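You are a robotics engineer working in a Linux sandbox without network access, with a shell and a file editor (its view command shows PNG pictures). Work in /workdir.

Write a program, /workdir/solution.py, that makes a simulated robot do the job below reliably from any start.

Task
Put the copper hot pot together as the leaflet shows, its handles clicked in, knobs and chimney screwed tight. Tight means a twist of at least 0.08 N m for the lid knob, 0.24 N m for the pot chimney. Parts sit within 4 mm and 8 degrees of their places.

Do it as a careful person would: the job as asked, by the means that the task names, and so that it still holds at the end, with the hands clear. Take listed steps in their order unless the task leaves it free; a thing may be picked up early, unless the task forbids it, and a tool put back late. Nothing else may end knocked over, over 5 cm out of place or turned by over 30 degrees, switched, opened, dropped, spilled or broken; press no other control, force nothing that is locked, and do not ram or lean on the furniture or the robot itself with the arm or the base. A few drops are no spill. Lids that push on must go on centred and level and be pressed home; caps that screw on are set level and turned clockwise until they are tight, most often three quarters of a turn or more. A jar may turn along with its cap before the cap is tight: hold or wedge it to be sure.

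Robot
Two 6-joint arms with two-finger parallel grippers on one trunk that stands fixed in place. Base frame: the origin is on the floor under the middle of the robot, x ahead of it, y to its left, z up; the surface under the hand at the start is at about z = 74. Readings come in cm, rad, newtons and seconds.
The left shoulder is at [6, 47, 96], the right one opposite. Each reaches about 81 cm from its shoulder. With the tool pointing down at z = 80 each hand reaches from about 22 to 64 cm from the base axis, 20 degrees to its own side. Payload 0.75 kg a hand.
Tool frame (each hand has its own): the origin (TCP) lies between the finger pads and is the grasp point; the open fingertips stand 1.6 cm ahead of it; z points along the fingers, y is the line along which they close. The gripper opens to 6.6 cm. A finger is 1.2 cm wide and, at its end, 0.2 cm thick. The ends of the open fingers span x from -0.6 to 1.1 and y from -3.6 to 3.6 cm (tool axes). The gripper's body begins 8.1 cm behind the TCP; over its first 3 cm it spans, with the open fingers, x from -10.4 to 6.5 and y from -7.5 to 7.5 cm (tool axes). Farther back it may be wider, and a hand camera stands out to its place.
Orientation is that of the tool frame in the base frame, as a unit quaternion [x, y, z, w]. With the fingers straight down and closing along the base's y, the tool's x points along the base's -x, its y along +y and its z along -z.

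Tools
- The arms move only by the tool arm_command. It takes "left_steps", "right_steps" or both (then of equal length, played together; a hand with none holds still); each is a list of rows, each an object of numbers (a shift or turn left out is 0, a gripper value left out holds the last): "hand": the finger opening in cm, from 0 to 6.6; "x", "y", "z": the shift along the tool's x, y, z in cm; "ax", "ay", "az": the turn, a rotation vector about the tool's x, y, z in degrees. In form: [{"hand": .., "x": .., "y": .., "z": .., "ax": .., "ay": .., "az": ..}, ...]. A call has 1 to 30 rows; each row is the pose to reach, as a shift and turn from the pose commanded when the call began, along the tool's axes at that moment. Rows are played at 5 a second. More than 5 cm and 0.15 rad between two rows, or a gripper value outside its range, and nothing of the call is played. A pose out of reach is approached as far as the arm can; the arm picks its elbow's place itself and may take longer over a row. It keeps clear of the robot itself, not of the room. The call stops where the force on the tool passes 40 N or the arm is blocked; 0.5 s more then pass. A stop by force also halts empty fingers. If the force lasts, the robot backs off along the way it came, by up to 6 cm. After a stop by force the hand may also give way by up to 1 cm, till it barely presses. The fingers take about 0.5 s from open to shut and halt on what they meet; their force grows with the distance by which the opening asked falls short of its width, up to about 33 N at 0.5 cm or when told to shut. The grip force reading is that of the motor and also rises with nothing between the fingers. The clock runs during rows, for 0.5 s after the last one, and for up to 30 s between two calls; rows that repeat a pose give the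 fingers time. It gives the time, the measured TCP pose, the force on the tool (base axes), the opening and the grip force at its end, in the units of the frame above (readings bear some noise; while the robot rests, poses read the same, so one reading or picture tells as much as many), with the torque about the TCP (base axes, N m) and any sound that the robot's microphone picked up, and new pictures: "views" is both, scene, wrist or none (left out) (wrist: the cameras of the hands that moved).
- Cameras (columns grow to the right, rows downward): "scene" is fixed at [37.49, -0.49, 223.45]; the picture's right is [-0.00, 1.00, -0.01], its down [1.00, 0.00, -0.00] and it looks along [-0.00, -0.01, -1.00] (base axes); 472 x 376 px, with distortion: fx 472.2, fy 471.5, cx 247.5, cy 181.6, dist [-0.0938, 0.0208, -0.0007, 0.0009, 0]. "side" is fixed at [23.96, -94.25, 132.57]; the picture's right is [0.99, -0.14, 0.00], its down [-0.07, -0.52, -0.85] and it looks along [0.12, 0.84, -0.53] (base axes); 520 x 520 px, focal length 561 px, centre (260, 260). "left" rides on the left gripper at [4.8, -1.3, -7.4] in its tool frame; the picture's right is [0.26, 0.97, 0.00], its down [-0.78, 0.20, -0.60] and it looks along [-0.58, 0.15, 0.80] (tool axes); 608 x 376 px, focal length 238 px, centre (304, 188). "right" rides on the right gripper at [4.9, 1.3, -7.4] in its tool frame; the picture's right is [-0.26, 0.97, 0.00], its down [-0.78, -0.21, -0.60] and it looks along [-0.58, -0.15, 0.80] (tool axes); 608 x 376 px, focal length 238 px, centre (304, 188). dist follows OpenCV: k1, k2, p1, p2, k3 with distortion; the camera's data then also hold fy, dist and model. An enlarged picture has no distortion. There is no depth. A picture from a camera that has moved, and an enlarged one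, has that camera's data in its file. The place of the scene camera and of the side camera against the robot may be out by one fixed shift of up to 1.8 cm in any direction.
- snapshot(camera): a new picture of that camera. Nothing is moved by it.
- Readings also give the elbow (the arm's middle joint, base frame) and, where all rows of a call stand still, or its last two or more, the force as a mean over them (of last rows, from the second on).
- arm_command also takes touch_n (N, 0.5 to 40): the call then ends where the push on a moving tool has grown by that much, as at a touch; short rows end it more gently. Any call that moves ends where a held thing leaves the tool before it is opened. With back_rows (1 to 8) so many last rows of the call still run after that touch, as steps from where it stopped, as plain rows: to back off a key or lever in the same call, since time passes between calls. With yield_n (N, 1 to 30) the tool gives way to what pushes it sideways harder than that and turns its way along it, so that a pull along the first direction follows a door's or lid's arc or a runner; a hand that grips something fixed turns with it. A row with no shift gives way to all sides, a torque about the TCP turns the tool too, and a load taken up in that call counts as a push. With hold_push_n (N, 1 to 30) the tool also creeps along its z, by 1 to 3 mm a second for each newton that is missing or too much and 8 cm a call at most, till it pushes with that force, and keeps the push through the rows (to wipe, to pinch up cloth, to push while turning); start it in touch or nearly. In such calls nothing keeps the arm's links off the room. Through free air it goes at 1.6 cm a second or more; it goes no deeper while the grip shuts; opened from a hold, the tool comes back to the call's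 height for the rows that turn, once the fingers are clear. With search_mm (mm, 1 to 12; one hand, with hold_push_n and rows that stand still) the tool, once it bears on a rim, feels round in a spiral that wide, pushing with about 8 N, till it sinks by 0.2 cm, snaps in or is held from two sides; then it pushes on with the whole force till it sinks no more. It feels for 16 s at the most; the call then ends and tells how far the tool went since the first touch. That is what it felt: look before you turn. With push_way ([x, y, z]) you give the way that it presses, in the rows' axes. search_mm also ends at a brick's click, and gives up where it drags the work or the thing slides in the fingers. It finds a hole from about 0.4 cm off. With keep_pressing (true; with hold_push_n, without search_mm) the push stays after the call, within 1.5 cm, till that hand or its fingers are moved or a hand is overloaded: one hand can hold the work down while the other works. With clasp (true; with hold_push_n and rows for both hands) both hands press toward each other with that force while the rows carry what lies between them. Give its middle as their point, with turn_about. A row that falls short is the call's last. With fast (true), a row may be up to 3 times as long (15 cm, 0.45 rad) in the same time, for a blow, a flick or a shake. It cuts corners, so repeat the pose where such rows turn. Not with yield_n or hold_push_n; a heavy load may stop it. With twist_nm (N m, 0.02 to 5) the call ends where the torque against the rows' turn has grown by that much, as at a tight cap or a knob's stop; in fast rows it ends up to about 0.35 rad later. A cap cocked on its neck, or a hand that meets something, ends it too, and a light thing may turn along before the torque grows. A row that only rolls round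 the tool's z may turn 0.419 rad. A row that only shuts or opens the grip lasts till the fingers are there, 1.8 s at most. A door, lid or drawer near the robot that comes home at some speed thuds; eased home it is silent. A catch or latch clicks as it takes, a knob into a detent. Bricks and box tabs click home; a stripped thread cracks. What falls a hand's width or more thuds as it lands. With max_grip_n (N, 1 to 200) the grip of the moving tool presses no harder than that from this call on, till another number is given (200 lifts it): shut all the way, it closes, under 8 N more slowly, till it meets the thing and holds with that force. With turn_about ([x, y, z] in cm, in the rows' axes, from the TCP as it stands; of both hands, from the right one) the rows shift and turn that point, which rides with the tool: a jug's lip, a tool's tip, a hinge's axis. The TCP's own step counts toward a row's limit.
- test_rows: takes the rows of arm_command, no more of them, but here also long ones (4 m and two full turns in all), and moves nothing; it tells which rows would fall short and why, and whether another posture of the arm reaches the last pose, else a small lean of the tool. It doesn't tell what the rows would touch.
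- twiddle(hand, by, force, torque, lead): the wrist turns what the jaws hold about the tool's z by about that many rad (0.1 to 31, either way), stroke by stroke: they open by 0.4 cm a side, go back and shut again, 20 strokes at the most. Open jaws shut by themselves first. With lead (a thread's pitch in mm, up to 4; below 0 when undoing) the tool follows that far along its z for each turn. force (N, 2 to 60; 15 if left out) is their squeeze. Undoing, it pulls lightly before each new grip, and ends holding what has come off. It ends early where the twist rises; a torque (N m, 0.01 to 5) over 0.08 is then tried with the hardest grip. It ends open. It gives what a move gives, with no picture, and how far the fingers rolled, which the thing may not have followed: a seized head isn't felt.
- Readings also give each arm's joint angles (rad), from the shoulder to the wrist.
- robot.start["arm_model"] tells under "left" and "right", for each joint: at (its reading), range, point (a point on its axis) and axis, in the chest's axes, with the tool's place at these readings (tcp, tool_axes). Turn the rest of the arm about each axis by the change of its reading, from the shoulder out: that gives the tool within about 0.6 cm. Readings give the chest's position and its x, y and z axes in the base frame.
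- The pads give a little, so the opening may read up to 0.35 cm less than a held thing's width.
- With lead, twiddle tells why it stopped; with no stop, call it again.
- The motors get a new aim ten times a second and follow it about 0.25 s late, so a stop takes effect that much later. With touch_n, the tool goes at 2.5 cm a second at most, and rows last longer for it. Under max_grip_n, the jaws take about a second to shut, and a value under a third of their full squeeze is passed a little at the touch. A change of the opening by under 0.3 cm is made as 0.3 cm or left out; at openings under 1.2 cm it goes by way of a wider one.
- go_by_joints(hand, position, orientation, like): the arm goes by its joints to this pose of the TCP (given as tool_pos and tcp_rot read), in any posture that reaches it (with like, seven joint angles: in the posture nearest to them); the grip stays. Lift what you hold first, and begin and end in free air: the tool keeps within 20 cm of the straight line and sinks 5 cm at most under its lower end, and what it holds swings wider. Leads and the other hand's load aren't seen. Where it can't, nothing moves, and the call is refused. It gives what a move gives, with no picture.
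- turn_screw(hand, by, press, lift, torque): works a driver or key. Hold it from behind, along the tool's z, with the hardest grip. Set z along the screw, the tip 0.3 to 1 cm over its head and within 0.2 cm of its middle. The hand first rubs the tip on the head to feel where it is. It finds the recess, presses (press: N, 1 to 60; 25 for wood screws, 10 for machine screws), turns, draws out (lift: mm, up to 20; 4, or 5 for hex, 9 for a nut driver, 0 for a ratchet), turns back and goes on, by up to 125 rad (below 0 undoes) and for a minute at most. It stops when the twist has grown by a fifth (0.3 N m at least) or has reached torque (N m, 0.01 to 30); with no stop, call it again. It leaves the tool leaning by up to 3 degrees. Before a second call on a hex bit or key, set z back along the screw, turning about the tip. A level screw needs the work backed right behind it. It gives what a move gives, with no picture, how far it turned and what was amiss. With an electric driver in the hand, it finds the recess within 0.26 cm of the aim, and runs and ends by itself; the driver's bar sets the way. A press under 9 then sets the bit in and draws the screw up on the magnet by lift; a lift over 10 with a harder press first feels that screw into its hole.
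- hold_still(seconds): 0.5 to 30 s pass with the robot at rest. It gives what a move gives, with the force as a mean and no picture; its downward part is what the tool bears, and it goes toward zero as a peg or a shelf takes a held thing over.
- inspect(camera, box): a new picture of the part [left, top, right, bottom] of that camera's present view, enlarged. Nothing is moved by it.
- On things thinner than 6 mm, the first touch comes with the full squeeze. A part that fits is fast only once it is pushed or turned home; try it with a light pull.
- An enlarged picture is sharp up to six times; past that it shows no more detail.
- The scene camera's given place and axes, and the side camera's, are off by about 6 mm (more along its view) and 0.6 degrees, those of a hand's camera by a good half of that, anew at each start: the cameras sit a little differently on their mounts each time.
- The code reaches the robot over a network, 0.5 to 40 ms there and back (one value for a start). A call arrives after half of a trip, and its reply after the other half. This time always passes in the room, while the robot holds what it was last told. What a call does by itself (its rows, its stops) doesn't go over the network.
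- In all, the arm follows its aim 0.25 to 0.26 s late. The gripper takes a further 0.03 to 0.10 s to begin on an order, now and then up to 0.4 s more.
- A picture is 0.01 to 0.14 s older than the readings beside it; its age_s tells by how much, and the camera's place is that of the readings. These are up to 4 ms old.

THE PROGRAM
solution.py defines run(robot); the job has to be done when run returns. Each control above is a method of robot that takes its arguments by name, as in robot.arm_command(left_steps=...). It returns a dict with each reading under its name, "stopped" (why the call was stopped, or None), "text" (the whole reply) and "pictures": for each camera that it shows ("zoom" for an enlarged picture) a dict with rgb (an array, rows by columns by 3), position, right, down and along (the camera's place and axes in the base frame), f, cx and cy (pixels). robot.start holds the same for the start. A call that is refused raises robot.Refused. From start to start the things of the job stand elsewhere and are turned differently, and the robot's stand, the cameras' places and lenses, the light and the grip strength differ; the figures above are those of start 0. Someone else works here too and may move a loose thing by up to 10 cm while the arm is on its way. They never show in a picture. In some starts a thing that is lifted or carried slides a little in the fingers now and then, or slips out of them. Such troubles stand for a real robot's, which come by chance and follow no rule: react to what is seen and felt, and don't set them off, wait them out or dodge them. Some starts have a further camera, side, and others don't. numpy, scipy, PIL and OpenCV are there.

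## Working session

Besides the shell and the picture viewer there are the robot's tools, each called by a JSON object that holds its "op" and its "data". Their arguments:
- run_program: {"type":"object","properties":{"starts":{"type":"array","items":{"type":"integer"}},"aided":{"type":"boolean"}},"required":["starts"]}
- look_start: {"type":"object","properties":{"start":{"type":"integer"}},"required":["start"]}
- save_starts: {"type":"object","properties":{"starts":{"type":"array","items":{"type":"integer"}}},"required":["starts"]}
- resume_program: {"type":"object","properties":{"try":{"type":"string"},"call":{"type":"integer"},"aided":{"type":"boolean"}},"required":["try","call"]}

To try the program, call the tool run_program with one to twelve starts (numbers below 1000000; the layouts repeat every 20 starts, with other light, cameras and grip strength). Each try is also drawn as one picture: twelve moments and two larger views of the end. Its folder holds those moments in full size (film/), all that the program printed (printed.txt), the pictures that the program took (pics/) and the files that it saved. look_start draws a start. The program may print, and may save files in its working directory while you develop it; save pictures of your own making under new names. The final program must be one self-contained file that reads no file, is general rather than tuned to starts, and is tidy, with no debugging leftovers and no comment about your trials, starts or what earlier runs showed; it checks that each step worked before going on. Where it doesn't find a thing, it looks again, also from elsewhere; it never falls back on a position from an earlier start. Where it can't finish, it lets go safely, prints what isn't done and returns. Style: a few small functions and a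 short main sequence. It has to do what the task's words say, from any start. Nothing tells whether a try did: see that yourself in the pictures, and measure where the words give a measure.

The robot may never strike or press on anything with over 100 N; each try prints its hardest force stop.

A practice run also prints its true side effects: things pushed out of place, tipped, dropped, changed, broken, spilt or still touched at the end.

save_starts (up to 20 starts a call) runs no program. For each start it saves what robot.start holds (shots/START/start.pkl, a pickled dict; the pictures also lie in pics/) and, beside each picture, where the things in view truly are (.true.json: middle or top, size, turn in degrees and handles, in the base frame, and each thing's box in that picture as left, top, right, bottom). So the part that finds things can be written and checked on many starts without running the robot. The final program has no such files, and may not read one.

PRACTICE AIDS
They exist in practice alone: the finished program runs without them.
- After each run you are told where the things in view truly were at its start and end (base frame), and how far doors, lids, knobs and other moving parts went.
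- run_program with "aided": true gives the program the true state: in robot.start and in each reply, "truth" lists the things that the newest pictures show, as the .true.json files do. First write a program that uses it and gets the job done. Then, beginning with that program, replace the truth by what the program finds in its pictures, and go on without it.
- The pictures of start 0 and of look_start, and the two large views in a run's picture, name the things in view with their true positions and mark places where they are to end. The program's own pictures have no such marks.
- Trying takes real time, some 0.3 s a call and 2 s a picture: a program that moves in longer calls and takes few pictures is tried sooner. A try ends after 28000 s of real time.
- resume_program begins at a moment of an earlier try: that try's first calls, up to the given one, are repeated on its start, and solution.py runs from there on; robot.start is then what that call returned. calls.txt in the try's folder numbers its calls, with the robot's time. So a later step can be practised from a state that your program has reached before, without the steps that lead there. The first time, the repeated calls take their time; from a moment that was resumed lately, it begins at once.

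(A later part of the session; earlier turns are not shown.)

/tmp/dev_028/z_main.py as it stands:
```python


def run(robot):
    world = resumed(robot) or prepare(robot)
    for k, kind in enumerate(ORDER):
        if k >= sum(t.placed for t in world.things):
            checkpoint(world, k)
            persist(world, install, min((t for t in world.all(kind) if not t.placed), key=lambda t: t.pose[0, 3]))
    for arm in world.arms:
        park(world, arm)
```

```bash
cd /workdir; cat dev/i_steps.py dev/z_main.py
```

```text
# ---------------------------------------------------------------- putting parts in

# Where a part is tried next when it has met a rim.
PECKS = .1 * np.array([(0, 0), (0, 0), (0, .7), (0, -.7), (.8, 0), (-.8, 0), (0, 1.4), (0, -1.4), (1.2, 1.2), (-1.2, -1.2),
                       (1.2, -1.2), (-1.2, 1.2)])
DOOR_TO_LEFT = 186


def cut_corner(world, divider):
    """Looks at a divider's face: above 0 if its cut corner is on the side where it is thought to be."""
    view = look(world, go_to_see(world, divider.pose, 4, 11, (90, 270)), divider)
    side = np.sign(apply(inv(divider.pose), view.camera[:3, 3])[1])
    spots = lattice([.9, 1.2, 1.5, 1.8], [.4 * side], [.2, .4, .6])
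    uv = view.project(apply(divider.pose, np.r_[spots, spots * (-1, 1, 1)])).astype(np.float32)
    free, held = cv2.remap(tints(view).sum(0), uv[None], None, cv2.INTER_LINEAR).reshape(2, -1).mean(1)
    mark('cut', score=free - held)
    return free - held


def standoff(thing):
    """How far the highest point of a part's underside is above its seat."""
    points = thing.shape.points
    return apply(thing.offset, points[points[:, 2] < .01])[:, 2].max()


def entered(thing, slack):
    """Whether a part is in its seat, down to where it comes to rest."""
    part = PARTS[thing.kind]
    return (thing.base is not None and norm(thing.offset[:2, 3]) < .6
            and standoff(thing) < part.rest + min(.8, .55 * (part.depth - part.rest)) + slack)


def at_home(thing):
    return norm(thing.offset[:2, 3]) < .4 and standoff(thing) < .45 and tilt_of(thing.offset) < 6


def line_up(world, arm, thing, goal, point=(0, 0, 0)):
    """Brings a point of a held part to where goal(), a pose for the part, has it."""
    for within, tries in ((.05, 3), (.07, 3), (.09, 5)):
        if norm(gap_between(thing.pose, goal()) * LEVER) > 3:
            raise Mishap(f"the {thing.kind} is far off its way")
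        arm.reach(tool_for(thing, goal()), apply(thing.local, point), within, 4., tries)
        look(world, arm, about=None if thing.kind == "lid" else apply(thing.pose, point))
        if norm((apply(goal(), point) - apply(thing.pose, point))[:2]) < within + .02:
            break


def sinks(arm, thing, shift, rim, slack):
    """Lowers a held part from the height of its seat's rim, by short steps at first, as long as the hand follows."""
    rest = PARTS[thing.kind].rest
    for z in [rim - .7, *np.arange(rim - 1.3, 0, -1.6)]:
        if z > rest + .3:
            arm.move(tool_for(thing, thing.goal @ at(*shift, z)), speed=3.)
            if thing.offset[2, 3] > z + .3 + slack:
                return False
    arm.move(tool_for(thing, thing.goal @ at(*shift, rest - .25)), speed=3.)
    return entered(thing, slack)


def lower_in(world, arm, thing):
    """Brings a held part over its seat and lowers it; where it meets a rim, it is lifted and tried again."""
    part, over = PARTS[thing.kind], lambda shift, z: thing.goal @ at(*shift, z)
    loose, rim = [thing.base] * (thing.base is not world.pot), part.depth
    travel(world, arm, tool_for(thing, over(part.aside, rim + (3.5 if any(part.aside) else 2.2))))
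    look(world, arm, world.pot, thing)
    for base in loose:
        world.blur(base, flat(.2))
        look(world, arm, base, about=focus(base))
    arm.reach(tool_for(thing, over(part.aside, rim + 1.1)), thing.local[:3, 3], .15, 6., 2)
    for peck, shift in enumerate(PECKS):
        look(world, arm, thing, *loose, about=focus(thing))
        line_up(world, arm, thing, lambda: over(shift, rim + .55))
        down = sinks(arm, thing, shift, rim, .04 * peck)
        look(world, arm, about=focus(thing))
        mark('peck', down=down, height=standoff(thing), off=thing.offset[:3, 3])
        if down:
            return
        rim = np.clip(thing.offset[2, 3], rim, part.depth + .6)
        arm.move(at(z=rim + .7 - thing.offset[2, 3]) @ arm.pose, speed=4.)
        world.blur(thing, (.03, .01, .05, 1.5 if thing.kind == "handle" else .2, 1, .3), arm.pose @ PAD)
        world.blur(thing.base, flat(.1 if loose else .02))
    raise Mishap(f"the {thing.kind} does not go in")


def slide_in(world, arm, pan):
    """Slides the ash pan in. It barely fits between its rails, so it enters rolled, with one edge between them;
    that edge is laid against its rail, and then the other one comes down. Its nose is down so that its handle
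    clears the tray's rim."""
    pot, corner, door = world.pot, at(2.2, 8), lambda: apply(pot.pose, (0, -7, 1.5))

    def before(back, rise, side=0., roll=0.):
        dip = pose(turn=(-min(3.5, .6 * back + .5), 0, 0)) @ pose(turn=(0, roll, 0))
        return pan.goal @ at(side, -back, rise) @ corner @ dip @ inv(corner)

    def advances(back, *way):
        arm.move(tool_for(pan, before(back, *way)), speed=2.5)
        world.blur(pan, (.03, .01, .03, .1, .5, .7), arm.pose @ PAD)
        world.blur(pot, flat(.05, .4))
        if back > 5:
            look(world, arm, pot, pan, about=door())
        mark('slid', off=pan.offset[:3, 3], corner=apply(pan.offset, (2.2, 8, 0)), turn=turn_of(pan.offset))
        return -pan.offset[1, 3] < max(back, 0) + .4

    if norm(pan.offset[:3, 3] * (8, 1, 4)) > 11:
        travel(world, arm, tool_for(pan, before(17, 2.5)))
        look(world, arm, pot, pan)
        arm.reach(tool_for(pan, before(12.6, 1, -.3, 9)), within=.15, speed=5., tries=2)
        look(world, arm, pot, pan, about=door())
    for side, roll in ((-.3, 9), (-.3, 9), (-.4, 10), (-.2, 8), (-.3, 11), (-.3, 7.5)):
        arm.move(tool_for(pan, before(10.4, .3, side, roll)), speed=3.)
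        line_up(world, arm, pan, lambda: before(10.2, .1, side, roll), corner[:3, 3])
        steps = [(8.8, 0, side, roll), (7.8, -.05, side, roll), (7.8, -.1, .3, roll), (7.6, -.15, .3, -1), (5.5, 0), (3, 0), (1, 0), (-.35, 0)]
        if all(advances(*step) for step in steps):
            return
    raise Mishap("the pan does not go in")


def press_home(world, handle):
    """Presses on a handle's bar with both fingertips, harder and harder, till it clicks."""
    touches = np.array([hand_pose((0, 0, 5.25), heading, pitch) @ at(-.3, 0, -2) for pitch in (0, 8, 16) for heading in (90, 270)])
    arm, touch, _ = best_arm(world, handle, (handle.pose[None], touches))
    travel(world, arm, at(z=3) @ handle.goal @ touch)
    look(world, arm, handle)
    arm.reach(at(z=1) @ handle.goal @ touch, within=.15, tries=2, hand=1.5)
    look(world, arm, handle, about=apply(handle.pose, (0, 0, 4)))
    arm.reach(at(z=.7) @ handle.goal @ touch, speed=4., tries=3)
    arm.move(at(z=-.1) @ handle.goal @ touch, speed=2.)
    for force, shift in lattice([7, 10, 13, 16, 20], [0, .3, -.3]):
        height = (arm.pose @ inv(touch) - handle.goal)[2, 3]
        if arm.clicked or height < -.7:
            break
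        arm.move(handle.goal @ at(shift, 0, height - .2) @ touch, speed=1., push=(0, 0, -force))
        mark('press', force=force, shift=shift, off=(inv(handle.goal) @ arm.pose @ inv(touch))[:3, 3], clicked=arm.clicked)
    arm.move(at(z=4) @ arm.pose, speed=6.)
    arm.grip(6.6)
    if not arm.clicked:
        raise Mishap("the handle does not click in")
    return arm


def tightens(arm, least):
    """Turns a gripped part by short steps till the wrist is at its end, or it takes well over the least torque."""
    felt = [0]
    while arm.rolled < 2.6:
        felt.append(arm.roll(.04 if felt[-1] > least else .25))
        if felt[-2] > least and felt[-1] > least + .04:
            mark('tight', felt=np.array(felt[-4:]))
            return True
    mark('stroke', to=max(felt))
    return False


def screw(world, arm, thing):
    """Runs a part down its thread, stroke by stroke, with a light push."""
    part, (least, height) = PARTS[thing.kind], THREADS[thing.kind]
    world.hand_over(thing, thing.base, thing.goal @ at(z=np.clip(thing.offset[2, 3], 0, part.rest)), flat(.05, 1))
    thing.confirmed = True
    for _ in range(8):
        arm.play(arm.at_ease()[None], 1)
        arm.grip(opening(thing.kind), rest=3)
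        arm.roll(-2.8 - arm.rolled)
        world.blur(world.pot, flat(.05, .5))
        world.blur(thing.base, flat(.05))
        world.blur(thing, (0, 0, part.rest / 3, 0, 0, 0))
        look(world, arm, thing, about=focus(thing))
        drift = apply(thing.pose, (0, 0, height)) - apply(arm.pose, PAD[:3, 3])
        if norm(drift * (1, 1, .5)) > .15:
            arm.reach(pose(drift) @ arm.pose, speed=3., within=.15, tries=3)
        arm.grip(0, rest=5, force=22.)
        if not holds(arm, thing):
            raise Mishap(f"the fingers miss the {thing.kind}")
        arm.move(at(z=-.4 * part.rest) @ arm.pose, speed=2., push=(0, 0, -2))
        if tightens(arm, least):
            return
    raise Mishap(f"the {thing.kind} does not get tight")


def free_seats(world, kind):
    """The seats for a kind of part that are still empty, each as (what it is on, where)."""
    pot = world.pot
    seats = {"pan": [(pot, at(0, -4.4, .6))], "grate": [(pot, at(z=8.48))], "charcoal": [(pot, at(z=8.97))],
             "divider": [(pot, at(yaw=yaw) @ at(6.55, 0, 5.95)) for yaw in (45, 135, 225, 315)],
             "handle": [(pot, at(x, 0, 9.72, 90)) for x in (11.43, -11.43)],
             "lid": [(pot, at(z=11.48, yaw=yaw)) for yaw in (0, 180)],
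             "knob": [(stud, at(z=1.68)) for stud in world.all("stud")], "chimney": [(pot, at(z=13.4))],
             "pipe": [(world.all("chimney")[0], at(z=6.33))], "cap": [(world.all("pipe")[0], at(z=4.23))]}[kind]
    taken = [apply(thing.pose, PARTS[kind].point) for thing in world.all(kind) if thing.placed]
    return [(base, seat) for base, seat in seats if all(norm(apply(base.pose @ seat, PARTS[kind].point) - p) > 3 for p in taken)]


def best_seat(world, arm, thing):
    """The cost, grip and seat that suit an arm best."""
    kind, plans = thing.kind, []
    turns = {"pan": [0], "divider": [0], "lid": [0], "handle": [0, 180]}.get(kind, ROUND)
    holds = inv(thing.local)[None] if thing.carrier is arm else grips(kind)
    for base, seat in free_seats(world, kind):
        cost, hold, goal = choose(world, arm, thing, np.array([base.pose @ seat @ at(yaw=turn) for turn in turns]), holds)
        plans.append((cost, hold, base, inv(base.pose) @ goal))
    mark('plan', kind=kind, cost=np.array([plan[0] for plan in plans]))
    return min(plans, key=lambda plan: plan[0])


def nearest_arm(world, thing):
    return min(world.arms, key=lambda arm: norm(thing.pose[:2, 3] - arm.shoulder[:2]) * (thing.carrier is not arm))


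def fetch(world, arm, thing):
    """Turns the pot, or the part, till an arm can bring the part in, and picks it up."""
    kind, pot = thing.kind, world.pot
    if kind == "pan":
        move_pot(world, DOOR_TO_LEFT)
    if kind == "divider" and thing.home is None and cut_corner(world, thing) < 0:
        world.flip(thing)
    cost, hold, base, seat = best_seat(world, arm, thing)
    if kind == "pan" and cost > 20:
        _, hold, goal = choose(world, arm, thing, at(*thing.pose[:3, 3], yaw_of(pot.pose))[None], grips(kind))
        take(world, arm, thing, hold)
        lift(world, arm, thing)
        put_down(world, arm, thing, goal)
        cost, hold, base, seat = best_seat(world, arm, thing)
    elif cost > 3 and kind not in ("pan", "pipe", "cap"):
        out = apply(base.pose @ seat, PARTS[kind].point)[:2] - pot.pose[:2, 3]
        home = arm.shoulder[:2] - pot.pose[:2, 3]
        turn = wrap(np.degrees(np.arctan2(home[1], home[0]) - np.arctan2(out[1], out[0])))
        move_pot(world, yaw_of(pot.pose) + turn * (norm(out) > 2) - 45 * np.sign(turn) * (kind == "divider"))
        cost, hold, base, seat = best_seat(world, arm, thing)
    park(world, world.other(arm))
    inside = thing.carrier is pot
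    take(world, arm, thing, hold)
    if not (inside and kind == "pan"):
        lift(world, arm, thing)


def bring_in(world, thing):
    """Brings a part into its seat, from wherever it is."""
    arm = nearest_arm(world, thing)
    if thing.carrier is not arm:
        fetch(world, arm, thing)
    elif norm(work_place(world) - world.pot.pose[:3, 3]) > 3:
        move_pot(world, yaw_of(world.pot.pose))
        park(world, world.other(arm))
    _, _, thing.base, thing.seat = best_seat(world, arm, thing)
    (slide_in if thing.kind == "pan" else lower_in)(world, arm, thing)


def screw_home(world, thing):
    """Screws a part tight. A hand that holds it at a slant cannot turn it, and gives way to a better grip."""
    arm = thing.carrier
    if arm in world.arms and tilt_of(arm.pose) < 174:
        let_go(world, arm, thing, thing.base, thing.goal @ at(z=PARTS[thing.kind].rest))
    if thing.carrier is not arm or arm not in world.arms:
        arm, hold, _ = best_arm(world, thing, (thing.pose[None], grips(thing.kind, [0])))
        take(world, arm, thing, hold)
    screw(world, arm, thing)
    return arm


def install(world, thing):
    """Brings a part to its seat and home, from whatever state it is in."""
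    if not (thing.kind in ("handle", *THREADS) and entered(thing, .2)):
        bring_in(world, thing)
    arm = screw_home(world, thing) if thing.kind in THREADS else thing.carrier
    if arm in world.arms:
        let_go(world, arm, thing, thing.base, thing.goal)
    if thing.kind == "handle" and not (world.left.clicked or world.right.clicked):
        arm = press_home(world, thing)
    look(world, arm, thing, about=focus(thing))
    mark('placed', kind=thing.kind, off=thing.offset[:3, 3], turn=turn_of(thing.offset))
    if not at_home(thing):
        raise Mishap(f"the {thing.kind} does not sit right")
    thing.placed = True


# ---------------------------------------------------------------- trouble

def back_off(world, arm):
    """Brings a hand away from whatever it was at; it keeps only a part that it still holds."""
    thing = held_by(world, arm)
    if thing and thing is world.pot:
        let_go(world, arm, thing, None, upright(thing.pose, TABLE))
    elif thing and holds(arm, thing):
        return
    elif thing and thing.base and norm(thing.offset[:3, 3] * (1, 1, .3)) < 1.5:
        world.hand_over(thing, thing.base, thing.goal @ at(z=PARTS[thing.kind].rest), ASKEW[0])
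    elif thing:
        world.hand_over(thing, None, upright(thing.pose, TRAY), flat(1, 5))
    if arm.shut or arm.gap < 6.4:
        arm.grip(min(6.6, arm.gap + 1.2), rest=3)
        arm.move(arm.pose @ BACK, speed=6.)
        arm.grip(6.6)


def recover(world, thing):
    """Clears the view and finds the pot and a part afresh."""
    for arm in world.arms:
        back_off(world, arm)
        park(world, arm)
    find_again(world, world.pot)
    if thing and thing.carrier not in (*world.arms, *world.family(world.pot)):
        find_again(world, thing)
        if thing.home is not None:
            size_up(world, thing)


def persist(world, step, thing=None, tries=5):
    """Does a step, and begins it anew after a mishap."""
    for attempt in range(tries):
        try:
            if attempt:
                recover(world, thing)
            return step(world, thing) if thing else step(world)
        except Mishap as mishap:
            print(f"trouble: {mishap}")
            mark('MISHAP', what=str(mishap))
    raise Mishap("it was tried several times")


def withdraw(world, arm):
    """Frees a hand, putting back what it still holds, and takes it away."""
    for _ in range(3):
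        try:
            back_off(world, arm)
            if thing := held_by(world, arm):
                put_down(world, arm, thing, thing.home)
            return park(world, arm)
        except Mishap as mishap:
            print(f"trouble: {mishap}")


# ---------------------------------------------------------------- the job

ORDER = ["pan", "grate", "charcoal"] + ["divider"] * 4 + ["handle"] * 2 + ["lid"] * 2 + ["knob"] * 2 + ["chimney", "pipe", "cap"]


def prepare(world):
    """Takes the hands out of the scene camera's sight, and finds out how all things stand."""
    for arm in world.arms:
        arm.swing_to(arm.postures(parking_place(arm)[None])[0][0])
    survey(world)
    for arm in world.arms:
        calibrate(world, arm)
    find_the_rest(world)
    persist(world, find_door)


def next_part(world, kind):
    return min((thing for thing in world.all(kind) if not thing.placed), key=lambda thing: thing.pose[0, 3])


def run(robot):
    world = resumed(robot)
    to_do = list(ORDER[sum(t.placed for t in world.things):] if world else ORDER)
    try:
        if not world:
            world = World(robot)
            prepare(world)
        while to_do:
            checkpoint(world, len(ORDER) - len(to_do))
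            persist(world, install, next_part(world, to_do[0]))
            to_do.pop(0)
    except Mishap as mishap:
        print(f"given up: {mishap}")
    for arm in world.arms:
        withdraw(world, arm)
    print(f"not done: {', '.join(to_do)}" if to_do else "the hot pot is put together")
```

```bash
cd /workdir; cat dev/d_arm.py dev/e_world.py
```

```text
# ---------------------------------------------------------------- the arms

JOINTS = [0, 1, 3, 4, 5, 6]
LEVER = np.array([1, 1, 1, 10, 10, 10.])
STIFFNESS = np.array([43, 265, 227, 78, 37, 10.4])
# A joint rests off its aim (mrad) by its sag, and trails it by its friction; both grow with the reach of the
# upper arm, the forearm and the hand (columns: constant, then per cm of each).
SAG = np.array([[0, 0, 0, 0], [.08, .523, .464, .266], [.04, 0, .256, -.084], [0, 0, 0, 0], [-.57, 0, 0, .274], [0, 0, 0, 0]])
DRAG = np.array([[3.2, 0, 0, 0], [8.4, .28, .2, .13], [7.3, 0, 0, 0], [1.6, 0, 0, 0], [2.5, 0, 0, .03], [3, 0, 0, 0]])
STIR, ROLL_DRAG = np.array([1.4, 1.3, 3, .5, 1.7, 1]) / 1000, .04


class Arm:
    """An arm with its soft joints; errors holds those of its joint angles, of its foot's place and of its tool."""

    def __init__(self, robot, side):
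        self.robot, self.side = robot, side
        start, model = robot.start, robot.start["arm_model"][side]
        chest = frame_of(start["chest axes"], start["chest position"])
        self.zero, self.pivots = np.array(model["at"])[JOINTS], apply(chest, model["point"])[JOINTS]
        axes = np.array(model["axis"])[JOINTS] @ chest[:3, :3].T
        self.axes, self.home = axes / norm(axes, axis=1, keepdims=True), chest @ frame_of(model["tool_axes"], model["tcp"])
        self.shoulder, self.mount = self.pivots[1], inv(self.home) @ camera_of(start["pictures"][side])
        self.clockwise = np.sign(self.axes[5] @ self.home[:3, 2])
        self.errors, self.trim, self.carrier = np.zeros(15), 0., None
        self.q = self.wanted = self.aim = self.zero
        self.in_step = self.shut = self.clicked = False
        self.note(start)

    def chain(self, q):
        """Tool poses, Jacobians and joint places for rows of joint angles, as the robot reckons them."""
        q = np.atleast_2d(q)
        turn, shift, axes, places = np.eye(3)[None], np.zeros((len(q), 3)), [], []
        for axis, pivot, angle in zip(self.axes, self.pivots, (q - self.zero).T):
            places.append(turn @ pivot + shift)
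            turn = turn @ Rotation.from_rotvec(angle[:, None] * axis).as_matrix()
            shift = places[-1] - turn @ pivot
            axes.append(turn @ axis)
        T = np.tile(np.eye(4), (len(q), 1, 1))
        T[:, :3, :3], T[:, :3, 3] = turn, shift
        T, axes, places = T @ self.home, np.stack(axes, 1), np.stack(places, 1)
        return T, np.concatenate([np.cross(axes, T[:, None, :3, 3] - places), axes], 2).transpose(0, 2, 1), places

    def true_chain(self, q):
        T, J, places = self.chain(q + np.radians(self.errors[:6]))
        return pose(self.errors[6:9]) @ T @ pose(self.errors[9:12], self.errors[12:]), J, places + self.errors[6:9]

    @property
    def pose(self):
        return self.true_chain(self.q)[0][0]

    def slopes(self):
        """How the tool moves with each of the errors."""
        T, J, places = [a[0] for a in self.true_chain(self.q)]
        return np.c_[np.r_[np.radians(np.cross(places, J[3:].T).T), J[3:]], np.eye(6, 3), adjoint(T)]

    def amend(self, step):
        self.errors = self.errors + step

    def solve(self, goals, q, chain=None, rounds=12, damping=.02):
        """Joint angles near q for rows of poses, and by how much they miss them."""
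        q = np.atleast_2d(q) + np.zeros((len(goals), 6))
        for _ in range(rounds):
            T, J, _ = (chain or self.true_chain)(q)
            miss, J = gap_between(T, goals) * LEVER, J * LEVER[:, None]
            back = J.transpose(0, 2, 1)
            step = np.linalg.solve(back @ J + damping ** 2 * np.eye(6), back @ miss[..., None])[..., 0]
            q = q + step / np.maximum(1, abs(step[:, :5]).max(1, keepdims=True) / .4)
            q[:, 2] = np.maximum(q[:, 2], .3)
        return q, norm(miss, axis=1)

    def postures(self, goals):
        """The usual posture (elbow up, hand hanging) for rows of poses, and by how much it misses them."""
        out = goals[:, :2, 3] - 20 * goals[:, :2, 2] - self.shoulder[:2]
        then = self.pivots[4, :2] - self.shoulder[:2]
        swing = wrap(np.arctan2(out[:, 1], out[:, 0]) - np.arctan2(then[1], then[0]), 2 * np.pi)
        q = np.tile([self.zero[0], .4, 1.6, 0, 1.1, 0], (len(goals), 1))
        q[:, 0] += swing * self.axes[0, 2]
        hand = np.swapaxes(self.true_chain(q)[0][:, :3, :3], 1, 2) @ goals[:, :3, :3]
        q[:, 5] = np.arctan2(hand[:, 1, 0] - hand[:, 0, 1], hand[:, 0, 0] + hand[:, 1, 1]) * self.clockwise
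        q, miss = self.solve(goals, q, rounds=12, damping=.3)
        q[:, 5] = wrap(q[:, 5], 2 * np.pi)
        return q, miss

    def strain(self, goals):
        """How awkward these poses are: a stretched elbow, a straight wrist, or a joint near its end."""
        q, miss = self.postures(goals)
        over = lambda excess: np.maximum(excess, 0)
        return (100 * over(miss - .02) + 12 * over(1.25 - q[:, 2]) ** 2 + 400 * over(.7 - q[:, 2]) ** 2
                + 25 * over(.65 - q[:, 4]) ** 2 + 30 * over(abs(q[:, 5]) - 2.6) ** 2
                + 30 * over(q[:, 4] - 1.9) ** 2 + 30 * over(q[:, 2] - 2.7) ** 2)

    def note(self, reply):
        """Takes in the readings of a reply."""
        read = lambda name: np.array(reply[f"{self.side}_{name}"])
        T = pose(read("tool_pos"), Rotation.from_quat(read("tcp_rot")).as_rotvec(degrees=True))
        self.q = self.solve(T[None], read("joint angles")[JOINTS], self.chain, 3, .5)[0][0]
        self.gap, self.force, self.torque = float(read("finger_gap")), read("ft_force"), read("torque")

    def note_camera(self, picture):
        self.q = self.solve((camera_of(picture) @ inv(self.mount))[None], self.q, self.chain, 3, .5)[0][0]

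    def lag(self, q, way, push):
        """How far the joints stay off their aims while they turn these ways (-1 to 1) and the tool pushes (N)."""
        T, J, places = self.chain(q)
        outward = np.cross(J[:, 3:, 1], (0, 0, 1))
        stations = np.stack([places[:, 1], places[:, 2], places[:, 4], T[:, :3, 3]], 1)
        reach = np.c_[np.ones(len(q)), (np.diff(stations, axis=1) * outward[:, None]).sum(2)]
        bent = (np.array(push)[:, None] * J[:, :3]).sum(1) / 100 / STIFFNESS
        return (reach @ SAG.T - way * (reach @ DRAG.T)) / 1000 - bent

    def call(self, control, **arguments):
        """After a stop the commanded pose is known only roughly."""
        try:
            reply = getattr(self.robot, control)(**arguments)
        except self.robot.Refused as refusal:
            raise Mishap(f"a move was refused: {refusal}")
        self.note(reply)
        self.clicked = self.clicked or any(sound in reply["text"] for sound in ("click", "snap"))
        if reply["stopped"]:
            self.aim, self.in_step = self.at_ease(), False
        return reply

    def at_ease(self):
        """The joint aims that hold the arm where it is, with no push."""
        return self.q - self.lag(self.q[None], 0, (0, 0, 0))[0] + self.trim

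    def swing_to(self, aim):
        """Goes by the joints through free air, which also makes the commanded pose known."""
        T = self.chain(aim)[0][0]
        self.aim, self.in_step = aim, True
        self.call("go_by_joints", hand=self.side, position=T[:3, 3].tolist(),
                  orientation=Rotation.from_matrix(T[:3, :3]).as_quat().tolist(), like=np.insert(aim, 2, 0).tolist())

    def play(self, aims, rest=0, hand=None, **options):
        """Sends joint aims as rows."""
        aims = np.vstack([aims] + [aims[-1]] * rest)
        for part in np.split(aims, range(30, len(aims), 30)):
            rows = [dict(zip(("x", "y", "z", "ax", "ay", "az", "hand"), [*D[:3, 3].tolist(), *turn_of(D).tolist()]
                             + [hand] * (hand is not None))) for D in inv(self.chain(self.aim)[0]) @ self.chain(part)[0]]
            self.aim = part[-1]
            reply = self.call("arm_command", **{self.side + "_steps": rows}, **options)
            if reply["stopped"]:
                raise Mishap(f"the {self.side} arm stopped: {reply['stopped']}")
        return reply

    def follow(self, path, speed, rest=2, push=(0, 0, 0), **options):
        """Runs along rows of joint angles at a speed in cm/s, with each joint's aim ahead by its lag."""
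        way = np.clip(np.diff(np.vstack([self.q, path]), axis=0) * len(path) / STIR, -1, 1)
        aims, self.wanted = np.vstack([self.aim, path - self.lag(path, way, push) + self.trim]), path[-1]
        sent, meant = [gap_between(T[:-1], T[1:]) for T in (self.chain(aims)[0], self.chain(np.vstack([self.q, path]))[0])]
        rows = np.max([norm(sent[:, :3], axis=1) / 4.3, norm(sent[:, 3:], axis=1) / .13, norm(meant[:, :3], axis=1) * 5 / speed], 0)
        rows = np.r_[0, np.cumsum(rows + 1e-9)]
        times = np.linspace(0, rows[-1], int(rows[-1]) + 2)[1:]
        return self.play(np.array([np.interp(times, rows, a) for a in aims.T]).T, rest, **options)

    def line(self, q, end, count=12, level=True):
        """Joint angles between two postures that keep the tool on a straight line, and what it holds level."""
        share = np.linspace(0, 1, count + 1)[:, None]
        path = q + share * (end - q)
        poses = self.true_chain(path)[0]
        poses[:, :3, 3] = poses[0, :3, 3] + share * (poses[-1, :3, 3] - poses[0, :3, 3])
        if level:
            yaw = np.unwrap([yaw_of(T) for T in poses @ inv(poses[0])], period=360)[-1]
            turns = pose(turn=share * (0, 0, yaw)) @ pose(turn=share * turn_of(at(yaw=-yaw) @ poses[-1] @ inv(poses[0])))
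            poses[:, :3, :3] = (turns @ poses[0])[:, :3, :3]
        return self.solve(poses[1:], path[1:], rounds=8, damping=.5)[0]

    def move(self, *goals, speed=18., **options):
        """Goes through the poses on straight lines."""
        q, path = self.q, []
        for goal in goals:
            near = norm(gap_between(self.true_chain(q)[0][0], goal) * LEVER) < 4
            end, miss = self.solve(goal[None], q, rounds=5, damping=.3) if near else self.postures(goal[None])
            if miss[0] > 1:
                raise Mishap(f"a pose is out of the {self.side} arm's reach")
            path.append(self.line(q, end[0]))
            q = end[0]
        return self.follow(np.vstack(path), speed, **options)

    def reach(self, goal, point=(0, 0, 0), within=.1, speed=10., tries=4, **options):
        """Goes to a pose and corrects, trimming the aims, till a point of the tool is there, sideways most of all."""
        for _ in range(tries):
            self.move(goal, speed=speed, **options)
            self.trim = self.trim + np.clip(.4 * (self.wanted - self.q), -.005, .005)
            miss = norm((apply(goal, point) - apply(self.pose, point)) * (1, 1, .4))
            if miss < within:
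                break
        return miss

    def grip(self, gap, rest=2, force=200.):
        self.shut = gap == 0
        self.play(self.aim[None], rest, float(gap), max_grip_n=force)

    def roll(self, by):
        """Turns the wrist alone (rad, clockwise); gives the torque that it then meets."""
        self.play(self.aim + np.outer(np.linspace(0, by, int(abs(by) / .35) + 2)[1:], np.eye(6)[5] * self.clockwise))
        return self.torque[2] - ROLL_DRAG

    @property
    def rolled(self):
        return self.aim[5] * self.clockwise


# ---------------------------------------------------------------- what is known of the room

TABLE, TRAY = 74., 74.4
GRAIN = np.array([.012, .012, .012, .08, .08, .08])
WOBBLE = np.array([.03, .03, .03, .12, .12, .1])


class Thing:
    """A shape (or a camera) whose pose is known in the frame of what carries it."""

    def __init__(self, kind, local, carrier=None):
        self.kind, self.shape, self.local, self.carrier = kind, SHAPES.get(kind), local, carrier
        self.placed, self.confirmed, self.base, self.seat, self.home = False, False, None, None, None

    @property
    def pose(self):
        return self.carrier.pose @ self.local if self.carrier else self.local

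    @property
    def goal(self):
        """Where a part is to end: at its seat on its base."""
        return self.base.pose @ self.seat

    @property
    def offset(self):
        return inv(self.goal) @ self.pose

    def slopes(self):
        return adjoint(self.pose)

    def amend(self, step):
        self.local = self.local @ pose(step[:3], step[3:])


class World:
    """The arms, cameras and things, with one covariance for all their errors (a Kalman filter)."""

    def __init__(self, robot):
        self.robot, self.slots, self.doubt, self.things = robot, {}, np.zeros((0, 0)), []
        self.pot = self.front = None
        self.arms = self.left, self.right = Arm(robot, "left"), Arm(robot, "right")
        self.lenses = {name: (one["f"], (one["cx"], one["cy"]), np.array(one["rgb"].shape[1::-1]))
                       for name, one in robot.start["pictures"].items()}
        self.overhead = self.add(Thing("camera", camera_of(robot.start["pictures"]["scene"])), [1.2, 1.2, 1.4, .5, .5, .5])
        for arm in self.arms:
            self.add(arm, [.9, .5, .6, 2.5, 1.8, 1.8, .6, .3, .2, .08, .08, .1, .3, .3, .5])
            arm.eye = self.add(Thing("camera", arm.mount, arm), [.25, .25, .35, .3, .3, .3])
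            arm.fingers, arm.last_look = self.add(Thing("fingers", np.eye(4), arm), np.zeros(6)), arm.q

    def add(self, member, spread):
        self.slots[member] = np.arange(len(spread)) + len(self.doubt)
        self.doubt = np.pad(self.doubt, (0, len(spread)))
        self.blur(member, spread)
        if getattr(member, "shape", None):
            self.things.append(member)
        return member

    def blur(self, member, spread, frame=None):
        """Adds doubt along and about a member's own axes, or those of a frame."""
        k, root = self.slots[member][-len(spread):], np.diag(spread)
        if frame is not None:
            root = adjoint(inv(member.pose) @ frame) @ root
        self.doubt[np.ix_(k, k)] += root @ root.T

    def hand_over(self, thing, carrier, T, spread, frame=None):
        """The thing is now at T on a new carrier (None is the table)."""
        thing.carrier, thing.local = carrier, inv(carrier.pose) @ T if carrier else T
        self.doubt[self.slots[thing]] = self.doubt[:, self.slots[thing]] = 0
        self.blur(thing, spread, frame)

    def flip(self, thing):
        """A thing turns out to stand half a turn round."""
        k, signs = self.slots[thing], np.array([-1, -1, 1, -1, -1, 1])
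        thing.local = thing.local @ at(yaw=180)
        self.doubt[k] *= signs[:, None]
        self.doubt[:, k] *= signs

    def other(self, arm):
        return self.left if arm is self.right else self.right

    def all(self, kind):
        return [thing for thing in self.things if thing.kind == kind]

    def family(self, thing):
        """A thing and all that rests on it."""
        return [thing] + [kin for child in self.things if child.carrier is thing for kin in self.family(child)]

    def slopes(self, thing, eye):
        """How a thing moves, in its own frame and as seen by a camera, with each of the errors."""
        slopes = np.zeros((6, len(self.doubt)))
        for member, sign in ((thing, 1), (eye, -1)):
            while member:
                slopes[:, self.slots[member]] += sign * member.slopes()
                member = member.carrier
        return adjoint(inv(thing.pose)) @ slopes

    def gain(self, things, eye):
        slopes = np.vstack([self.slopes(thing, eye) for thing in things])
        doubt = slopes @ self.doubt @ slopes.T + np.diag(np.tile(GRAIN ** 2, len(things)))
        return slopes, doubt, self.doubt @ slopes.T @ inv(doubt)

    def amend(self, step):
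        for member, k in self.slots.items():
            member.amend(step[k])

    def outlines(self, view, things, most=350):
        """The visible marks of those of the things that show."""
        solids = [view.solid(thing.shape, thing.pose) for thing in view.fingers + self.things]
        marks = {thing: view.outline(thing.shape, thing.pose, solids, 6. if thing.shape.radius > 9 else 4.) for thing in things}
        marks = {thing: m[m[:, 0, 2] > -3.3] if thing in view.fingers else m for thing, m in marks.items()}
        return {thing: m[::len(m) // most + 1] for thing, m in marks.items() if len(m) >= 8}

    def marks_of(self, view, leader, group):
        """The visible marks of a group of things, in the frame of one of them."""
        marks = [apply(inv(leader.pose) @ thing.pose, m) for thing, m in self.outlines(view, group).items()]
        return np.vstack(marks + [np.zeros((0, 2, 3))])

    def spot(self, view, thing, spreads, frame):
        """How well a thing shows in a picture. Where it shows badly, and well after a motion in a frame within
        one of the spreads, it is taken to have moved."""
        marks, inner = self.marks_of(view, thing, self.family(thing)), inv(frame) @ thing.pose
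        if len(marks) < 20:
            return 1.
        marks, doubt = apply(inner, marks), adjoint(inner) @ self.gain([thing], view.eye)[1] @ adjoint(inner).T

        def best_within(spread, count):
            motion = view.search(marks, frame, doubt + np.diag(spread) ** 2, count, .008)
            T = frame @ pose(motion[:3], motion[3:])
            return view.agreement(marks, T[None])[0], T @ inner

        best = near = best_within(np.zeros(6), 600)[0]
        mark('spot', kind=thing.kind, near=near, count=len(marks))
        for spread, bad, good in zip(spreads, (.55, .2), (.4, .45)):
            score, T = best_within(spread, 3000) if best < bad else (0, None)
            if score > max(best + .17, good):
                mark('spot', kind=thing.kind, far=score, motion=gap_between(thing.pose, T) * (1, 1, 1, 57, 57, 57))
                best, thing.local = score, thing.local @ inv(thing.pose) @ T
                self.blur(thing, np.multiply(spread, .5), frame)
        return best

    def scan_yaw(self, view, thing, half):
        """Finds how a nearly round thing is turned, from those of its lines that move when it turns."""
        start, tries, found = thing.local, pose(turn=span(15, 1.)[:, None] * (0, 0, 1)), []
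        for yaw in span(half - 15, 30):
            thing.local = start @ at(yaw=yaw)
            marks = self.marks_of(view, thing, self.family(thing))
            pull = abs(view.evidence(marks, thing.pose, 2)[0][:, 5])
            score = view.agreement(marks[pull > .25 * np.percentile(pull, 97)], thing.pose @ tries, 1.5)
            found.append((score.max(), thing.local @ tries[score.argmax()]))
        thing.local = max(found, key=lambda one: one[0])[1]
        mark('yaw', by=yaw_of(inv(start) @ thing.local), scores=np.array([one[0] for one in found]))

    def refine(self, view, things, sought=(), reaches=(6, 3, 3)):
        """Fits the things to a picture, after a search for each (leader, followers, count) of sought.

        Returns how well each one agrees with the picture."""
        total = np.zeros(len(self.doubt))
        for leader, group, count in sought:
            _, doubt, gain = self.gain([leader], view.eye)
            step = gain @ view.search(self.marks_of(view, leader, group), leader.pose, doubt, count)
            self.amend(step)
            total += step
        marks = self.outlines(view, things)
        for reach in reaches if marks else ():
            slopes, doubt, gain = self.gain(marks, view.eye)
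            J, offsets, strength = zip(*[view.evidence(m, thing.pose, reach) for thing, m in marks.items()])
            motion, information = settle(block_diag(*J), np.vstack(offsets), np.vstack(strength), inv(doubt),
                                         -slopes @ total, np.geomspace(reach / 2, max(.7, reach / 6), 8))
            step = gain @ (motion + slopes @ total) - total
            self.amend(step)
            total += step
        if marks:
            self.doubt -= gain @ (doubt - inv(information)) @ gain.T
            self.doubt = (self.doubt + self.doubt.T) / 2
        return {thing: view.agreement(m, thing.pose[None])[0] for thing, m in marks.items()}

    def picture(self, name, eye, points):
        """A new picture; if points are given, an enlarged one of the part that shows them."""
        if points is None:
            return self.robot.snapshot(camera=name)["pictures"][name]
        (f, centre, full), local = self.lenses[name], apply(inv(eye.pose), points)
        uv = f * local[:, :2] / np.maximum(local[:, 2:], 1) + centre
        size = full * min(1, (np.ptp(uv, axis=0) / full).max())
        corner = np.clip((uv.min(0) + uv.max(0) - size) / 2, 0, full - size)
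        return self.robot.inspect(camera=name, box=np.r_[corner, corner + size].astype(int).tolist())["pictures"]["zoom"]

    def hand_view(self, arm, about=None):
        """The picture of a hand's camera, or an enlarged one of the 15 cm about a point."""
        ends = None if about is None else about + np.outer((-7.5, 7.5), arm.eye.pose[:3, 0])
        picture = self.picture(arm.side, arm.eye, ends)
        arm.note_camera(picture)
        self.blur(arm, WOBBLE * min(1.5, .3 + 3 * norm(arm.q - arm.last_look) ** .5))
        arm.last_look, arm.fingers.shape = arm.q, Shape(*finger_pieces(arm.gap))
        return View(picture, arm.eye)

    def overhead_view(self, T=None, half=(0, 0)):
        """The scene camera's picture, or an enlarged one of a rectangle about T."""
        corners = None if T is None else apply(T, lattice([-half[0], half[0]], [-half[1], half[1]], [0, 6]))
        return View(self.picture("scene", self.overhead, corners), self.overhead)
```

```bash
cd /workdir; cat dev/b_shapes.py; sed -n 1,60p dev/a_geom.py; cat dev/hooks.py; cat dev/b.sh
```

```text
# ---------------------------------------------------------------- the kit (each shape stands on z = 0)

def pot_shape():
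    """The handles lie along x; the door faces -y."""
    pieces = [lathe([(0, 0), (7.98, 0), (7.98, .4), (7.78, .6), (0, .6)], 64),
              lathe([(5.38, .6), (5.38, 2.95)], arc=(-58, 238)),
              lathe([(5.38, 2.95), (5.38, 5.05), (7.58, 5.56), (9.64, 7.46), (9.94, 11.15), (10.35, 11.15),
                     (10.35, 11.9), (10.09, 11.9), (10.09, 11.48), (9.59, 11.48), (9.19, 7.5), (7.65, 5.95),
                     (3.68, 5.95), (3.68, 13.03), (3.03, 13.03), (3.03, 14.5), (2.76, 14.5), (2.76, 8.38),
                     (2.14, 8.38), (2.14, 8.1)], 64)]
    socket = lathe([(.8, 9.6), (.8, 10.96), (.5, 10.96), (.38, 10.85), (.38, 9.6)], 24)
    for s in (1, -1):
        pieces += [box(s * 2.32, s * 2.57, -5.95, 3.6, .6, 1.1), box(s * 9.8, s * 12.25, -3.09, 3.09, 9.17, 9.6),
                   box(s * 9.14, s * 10.3, -.27, .27, 11.48, 12.38), *[put(socket, at(s * 11.43, y)) for y in (2.2, -2.2)]]
        ribs = box(3.6, 4.5, s * .19, s * .43, 5.95, 10.4), box(8.6, 9.5, s * .19, s * .43, 8, 10.47)
        pieces += [put(rib, at(yaw=yaw)) for rib in ribs for yaw in (45, 135, 225, 315)]
    return Shape(*pieces)


def finger_pieces(gap):
    """Blades and knuckles of the two fingers, in the tool's frame."""
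    def slab(*levels):
        return loft(*[[(a, .168 - .101 * z, z), (b, .168 - .101 * z, z), (b, y, z), (a, y, z)] for a, b, y, z in levels])

    pieces = [slab((-.13, .85, .16, 1.6), (-2.47, 2.11, 3.03, -4.8)), slab((-2.47, 2.11, 3.03, -4.8), (-2, 2.3, 3, -7.4)),
              put(lathe([(0, .7), (1, .7), (1, 2.7), (0, 2.7)], 24), pose((1.82, 0, -5.03), (-90, 0, 0)))]
    return [((v + (0, gap / 2, 0)) * (1, s, 1), f) for v, f in pieces for s in (1, -1)]


BEND = [(2.2, 0), (2.2, 1)] + [(.93 + 1.27 * np.cos(a), 3.98 + 1.27 * np.sin(a)) for a in np.linspace(0, np.pi / 2, 7)]
SHAPES = {
    "pot": pot_shape(),
    "tray": Shape(lathe([(1.4, 0), (1.4, .84), (1.15, .84), (.9, .4)], 32, spread=(15.54, 14.55))),
    "pan": Shape(put(loft(*lathe([(.45, 0), (.55, .1), (.55, 1.43)], 24, spread=(1.65, 3.77))[0].reshape(3, -1, 3)), at(0, 3.68)),
                 box(-.81, .81, -8, -.64, 0, .29), put(lathe([(.8, .29), (.8, 2.98), (.6, 3.19), (0, 3.19)], 24), at(0, -7.17))),
    "grate": Shape(lathe([(1.8, 0), (2.6, 0), (2.6, .43), (1.8, .43), (1.8, 0)]),
                   lathe([(.48, .43), (.48, 8.04), (.33, 8.19), (0, 8.19)], 24),
                   *[put(box(-1.82, 1.82, -.3, .3, 0, .43), at(yaw=yaw)) for yaw in (0, 60, 120)]),
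    "charcoal": Shape(lathe([(0, 0), (2.05, 0), (2.05, 7.5), (0, 7.5)], 6), lathe([(.58, 7.5), (.58, 7.51)], 24)),
    "divider": Shape(plate([(-2.7, 0), (.7, 0), (2.7, 1.95), (2.7, 5.1), (-2.7, 5.1)], -.13, .13)),
    "handle": Shape(wire(BEND + [(-x, z) for x, z in BEND[::-1]], .39)),
    "lid": Shape(lathe([(9.96, 0), (9.96, .3), (5.53, 1.36), (3.9, 1.73), (3.21, 1.7), (3.21, 1.5), (9.96, 0)], arc=(-177.7, -2.3))),
    "stud": Shape(lathe([(1.08, .8), (1.08, 1.41), (.99, 1.5), (.29, 1.5), (.29, 2.87), (.19, 2.98), (0, 2.98)], 32)),
    "knob": Shape(lathe([(0, 0), (.98, 0), (.98, 1.05), (1.38, 1.45), (1.38, 2.22), (.9, 2.58), (0, 2.58)], 32)),
    "chimney": Shape(lathe([(3.2, 0), (3.68, 0), (3.68, .36), (3.45, .36), (3.43, 1.5), (2.53, 4.9), (2.53, 6.33),
                            (2.08, 6.33), (2.08, 7.35), (1.85, 7.35), (1.85, 5), (3.2, 1.5), (3.2, 0)])),
    "pipe": Shape(lathe([(2.28, 0), (2.53, 0), (2.53, 4.98), (2.28, 4.98), (2.28, 0)])),
    "cap": Shape(lathe([(0, 0), (2.03, 0), (2.03, .75), (2.78, .75), (2.78, .88), (1.19, 1.4), (.55, 1.47), (.55, 2),
                        (.88, 2.18), (.88, 3.17), (.59, 3.38), (0, 3.38)])),
}
import copy
from collections import namedtuple
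from contextlib import suppress

import cv2
import numpy as np
from scipy.linalg import block_diag
from scipy.spatial.transform import Rotation

inv, norm = np.linalg.inv, np.linalg.norm
chance = np.random.default_rng(0)


class Mishap(Exception):
    """Something did not go as expected; the step has to be looked at afresh."""


# ---------------------------------------------------------------- poses (cm, degrees)

def pose(shift=(0, 0, 0), turn=(0, 0, 0)):
    """A rigid motion, or rows of them for rows of shifts and turns."""
    shift, turn = np.broadcast_arrays(shift, turn)
    T = np.tile(np.eye(4), shift.shape[:-1] + (1, 1))
    T[..., :3, :3], T[..., :3, 3] = Rotation.from_rotvec(np.radians(turn)).as_matrix(), shift
    return T


def at(x=0., y=0., z=0., yaw=0.):
    return pose((x, y, z), (0, 0, yaw))


def upright(T, z):
    return at(*T[:2, 3], z, yaw_of(T))


def turn_of(T):
    return np.degrees(Rotation.from_matrix(T[:3, :3]).as_rotvec())


def yaw_of(T):
    return np.degrees(np.arctan2(T[1, 0] - T[0, 1], T[0, 0] + T[1, 1]))


def tilt_of(T):
    return np.degrees(np.arccos(np.clip(T[2, 2], -1, 1)))


def wrap(angle, period=360.):
    return (angle + period / 2) % period - period / 2


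def apply(T, points):
    return np.asarray(points, float) @ T[:3, :3].T + T[:3, 3]


def frame_of(axes, origin):
    return pose(origin, Rotation.from_matrix(np.array(axes).T).as_rotvec(degrees=True))


def gap_between(T, goal):


# ================================================================ DEV HOOKS
import pickle as _pk, time as _tm, traceback as _tb, sys as _sys, io as _io
np.set_printoptions(precision=2, suppress=True, linewidth=170)
cv2.setNumThreads(1)
LOG = []
NCALL = [0]
def mark(tag, **k):
    LOG.append(dict(name='mark', tag=tag, n=NCALL[0], **k))
class Spy:
    def __init__(s, robot):
        s._r = robot; s.start = robot.start; s.Refused = robot.Refused; s.last = r = robot.start; s.key = r['t'], [r['left_tool_pos'], r['right_tool_pos']]
        LOG.append(dict(name='start', tag='', reply=_pack(robot.start), n=0))
    def __getattr__(s, name):
        def f(**k):
            who = []; fr = _sys._getframe(1)
            while fr and fr.f_code.co_name != 'run':
                who.append(fr.f_code.co_name); fr = fr.f_back
            r = getattr(s._r, name)(**k); NCALL[0] += 1; s.last = r
            if 't' in r and 'left_tool_pos' in r: s.key = r['t'], [r['left_tool_pos'], r['right_tool_pos']]
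            LOG.append(dict(name=name, tag='', args=k, reply=_pack(r), n=NCALL[0], wall=_tm.time(), cpu=_tm.process_time(), who=who[::-1]))
            return r
        return f
def _pack(r):
    r = dict(r)
    if r.get('pictures'):
        r['pictures'] = {c: {**p, 'rgb': None} for c, p in r['pictures'].items()}
    return r
class _P(_pk.Pickler):
    def persistent_id(s, o):
        if isinstance(o, Spy): return 'robot'
        if isinstance(o, type) and o.__name__ in ('World', 'Arm', 'Thing', 'Shape'): return 'class ' + o.__name__
        if isinstance(o, Shape):
            for k, v in SHAPES.items():
                if v is o: return 'shape ' + k
            return 'none'
def _dumps(world):
    b = _io.BytesIO(); _P(b).dump(world); return b.getvalue()
def _loads(data, robot):
    class U(_pk.Unpickler):
        def persistent_load(s, k):
            return robot if k == 'robot' else None if k == 'none' else globals()[k[6:]] if k[:5] == 'class' else SHAPES[k[6:]]
    return U(_io.BytesIO(data)).load()
def checkpoint(world, name):
    world.robot.hold_still(seconds=.5); mark('checkpoint', label=name)
    open(f'world_{name}.pkl', 'wb').write(_pk.dumps((_dumps(world), None, NCALL[0], *world.robot.key)))
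def resumed(robot):
    import glob
    if robot.start['t'] < 1: return None
    for path in sorted(glob.glob('/workdir/runs/*/world_*.pkl'))[::-1]:
        key = _pk.load(open(path, 'rb'))[3:]
        if key and abs(key[0] - robot.start['t']) < .6 and np.allclose(key[1], [robot.start['left_tool_pos'], robot.start['right_tool_pos']], atol=.1):
            return restore(robot, path)
    raise RuntimeError('no checkpoint')
def restore(robot, path):
    data, scene, n = _pk.load(open(path, 'rb'))[:3]; world = _loads(data, robot); NCALL[0] = n
    for a in world.arms: a.trim, a.shut = getattr(a, 'trim', 0.), False
    for a in world.arms: a.clockwise = np.sign(a.axes[5] @ a.home[:3, 2])
    if not world.all('stud'):
        for lid in world.all('lid'):
            stud = world.add(Thing('stud', at(0, -6.46), lid), flat(.02))
            for k in world.all('knob'):
                if k.carrier is lid: k.carrier, k.local = stud, inv(stud.local) @ k.local
    for t in world.all('stud'):
        if t.local[2,3]<.05: t.local=t.local@at(z=.1)
    for t in world.things: t.seat, t.base, t.home = getattr(t, 'seat', None), getattr(t, 'base', None), getattr(t, 'home', None)
    return world
_refine = World.refine
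def _logged_refine(world, view, things, sought=(), reaches=(6, 3, 3)):
    before = [t.pose for t in world.things]; arms = [a.pose for a in world.arms]
    out = _refine(world, view, things, sought, reaches)
    mark('refine', camera=view.camera, side=getattr(view.eye.carrier, 'side', 'scene'), before=before, arms0=arms, arms=[a.pose for a in world.arms], gaps=[a.gap for a in world.arms],
         things=[(t.kind, t.pose, getattr(t.carrier, 'side', getattr(t.carrier, 'kind', None)), out.get(t)) for t in world.things], sought=[s[0].kind for s in sought],
         fingers=[v for t, v in out.items() if t.kind == 'fingers'])
    return out
World.refine = _logged_refine
_follow = Arm.follow
def _logged_follow(arm, path, speed, *a, **k):
    goal = arm.true_chain(path[-1])[0][0]; start = arm.pose
    try:
        return _follow(arm, path, speed, *a, **k)
    finally:
        mark('follow', side=arm.side, start=start, goal=goal, got=arm.pose, q=arm.q, want=path[-1])
Arm.follow = _logged_follow
_run = run
def run(robot):
    try:
        _run(Spy(robot))
    except BaseException:
        print(_tb.format_exc()[-700:])
    finally:
        _pk.dump(LOG, open('log.pkl', 'wb'))
cd /workdir; python3 dev/build.py $(cd dev; ls [a-o]_*.py | sed 's/.py$//') ${1:-z_main} hooks && python3 -c "import solution"
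```

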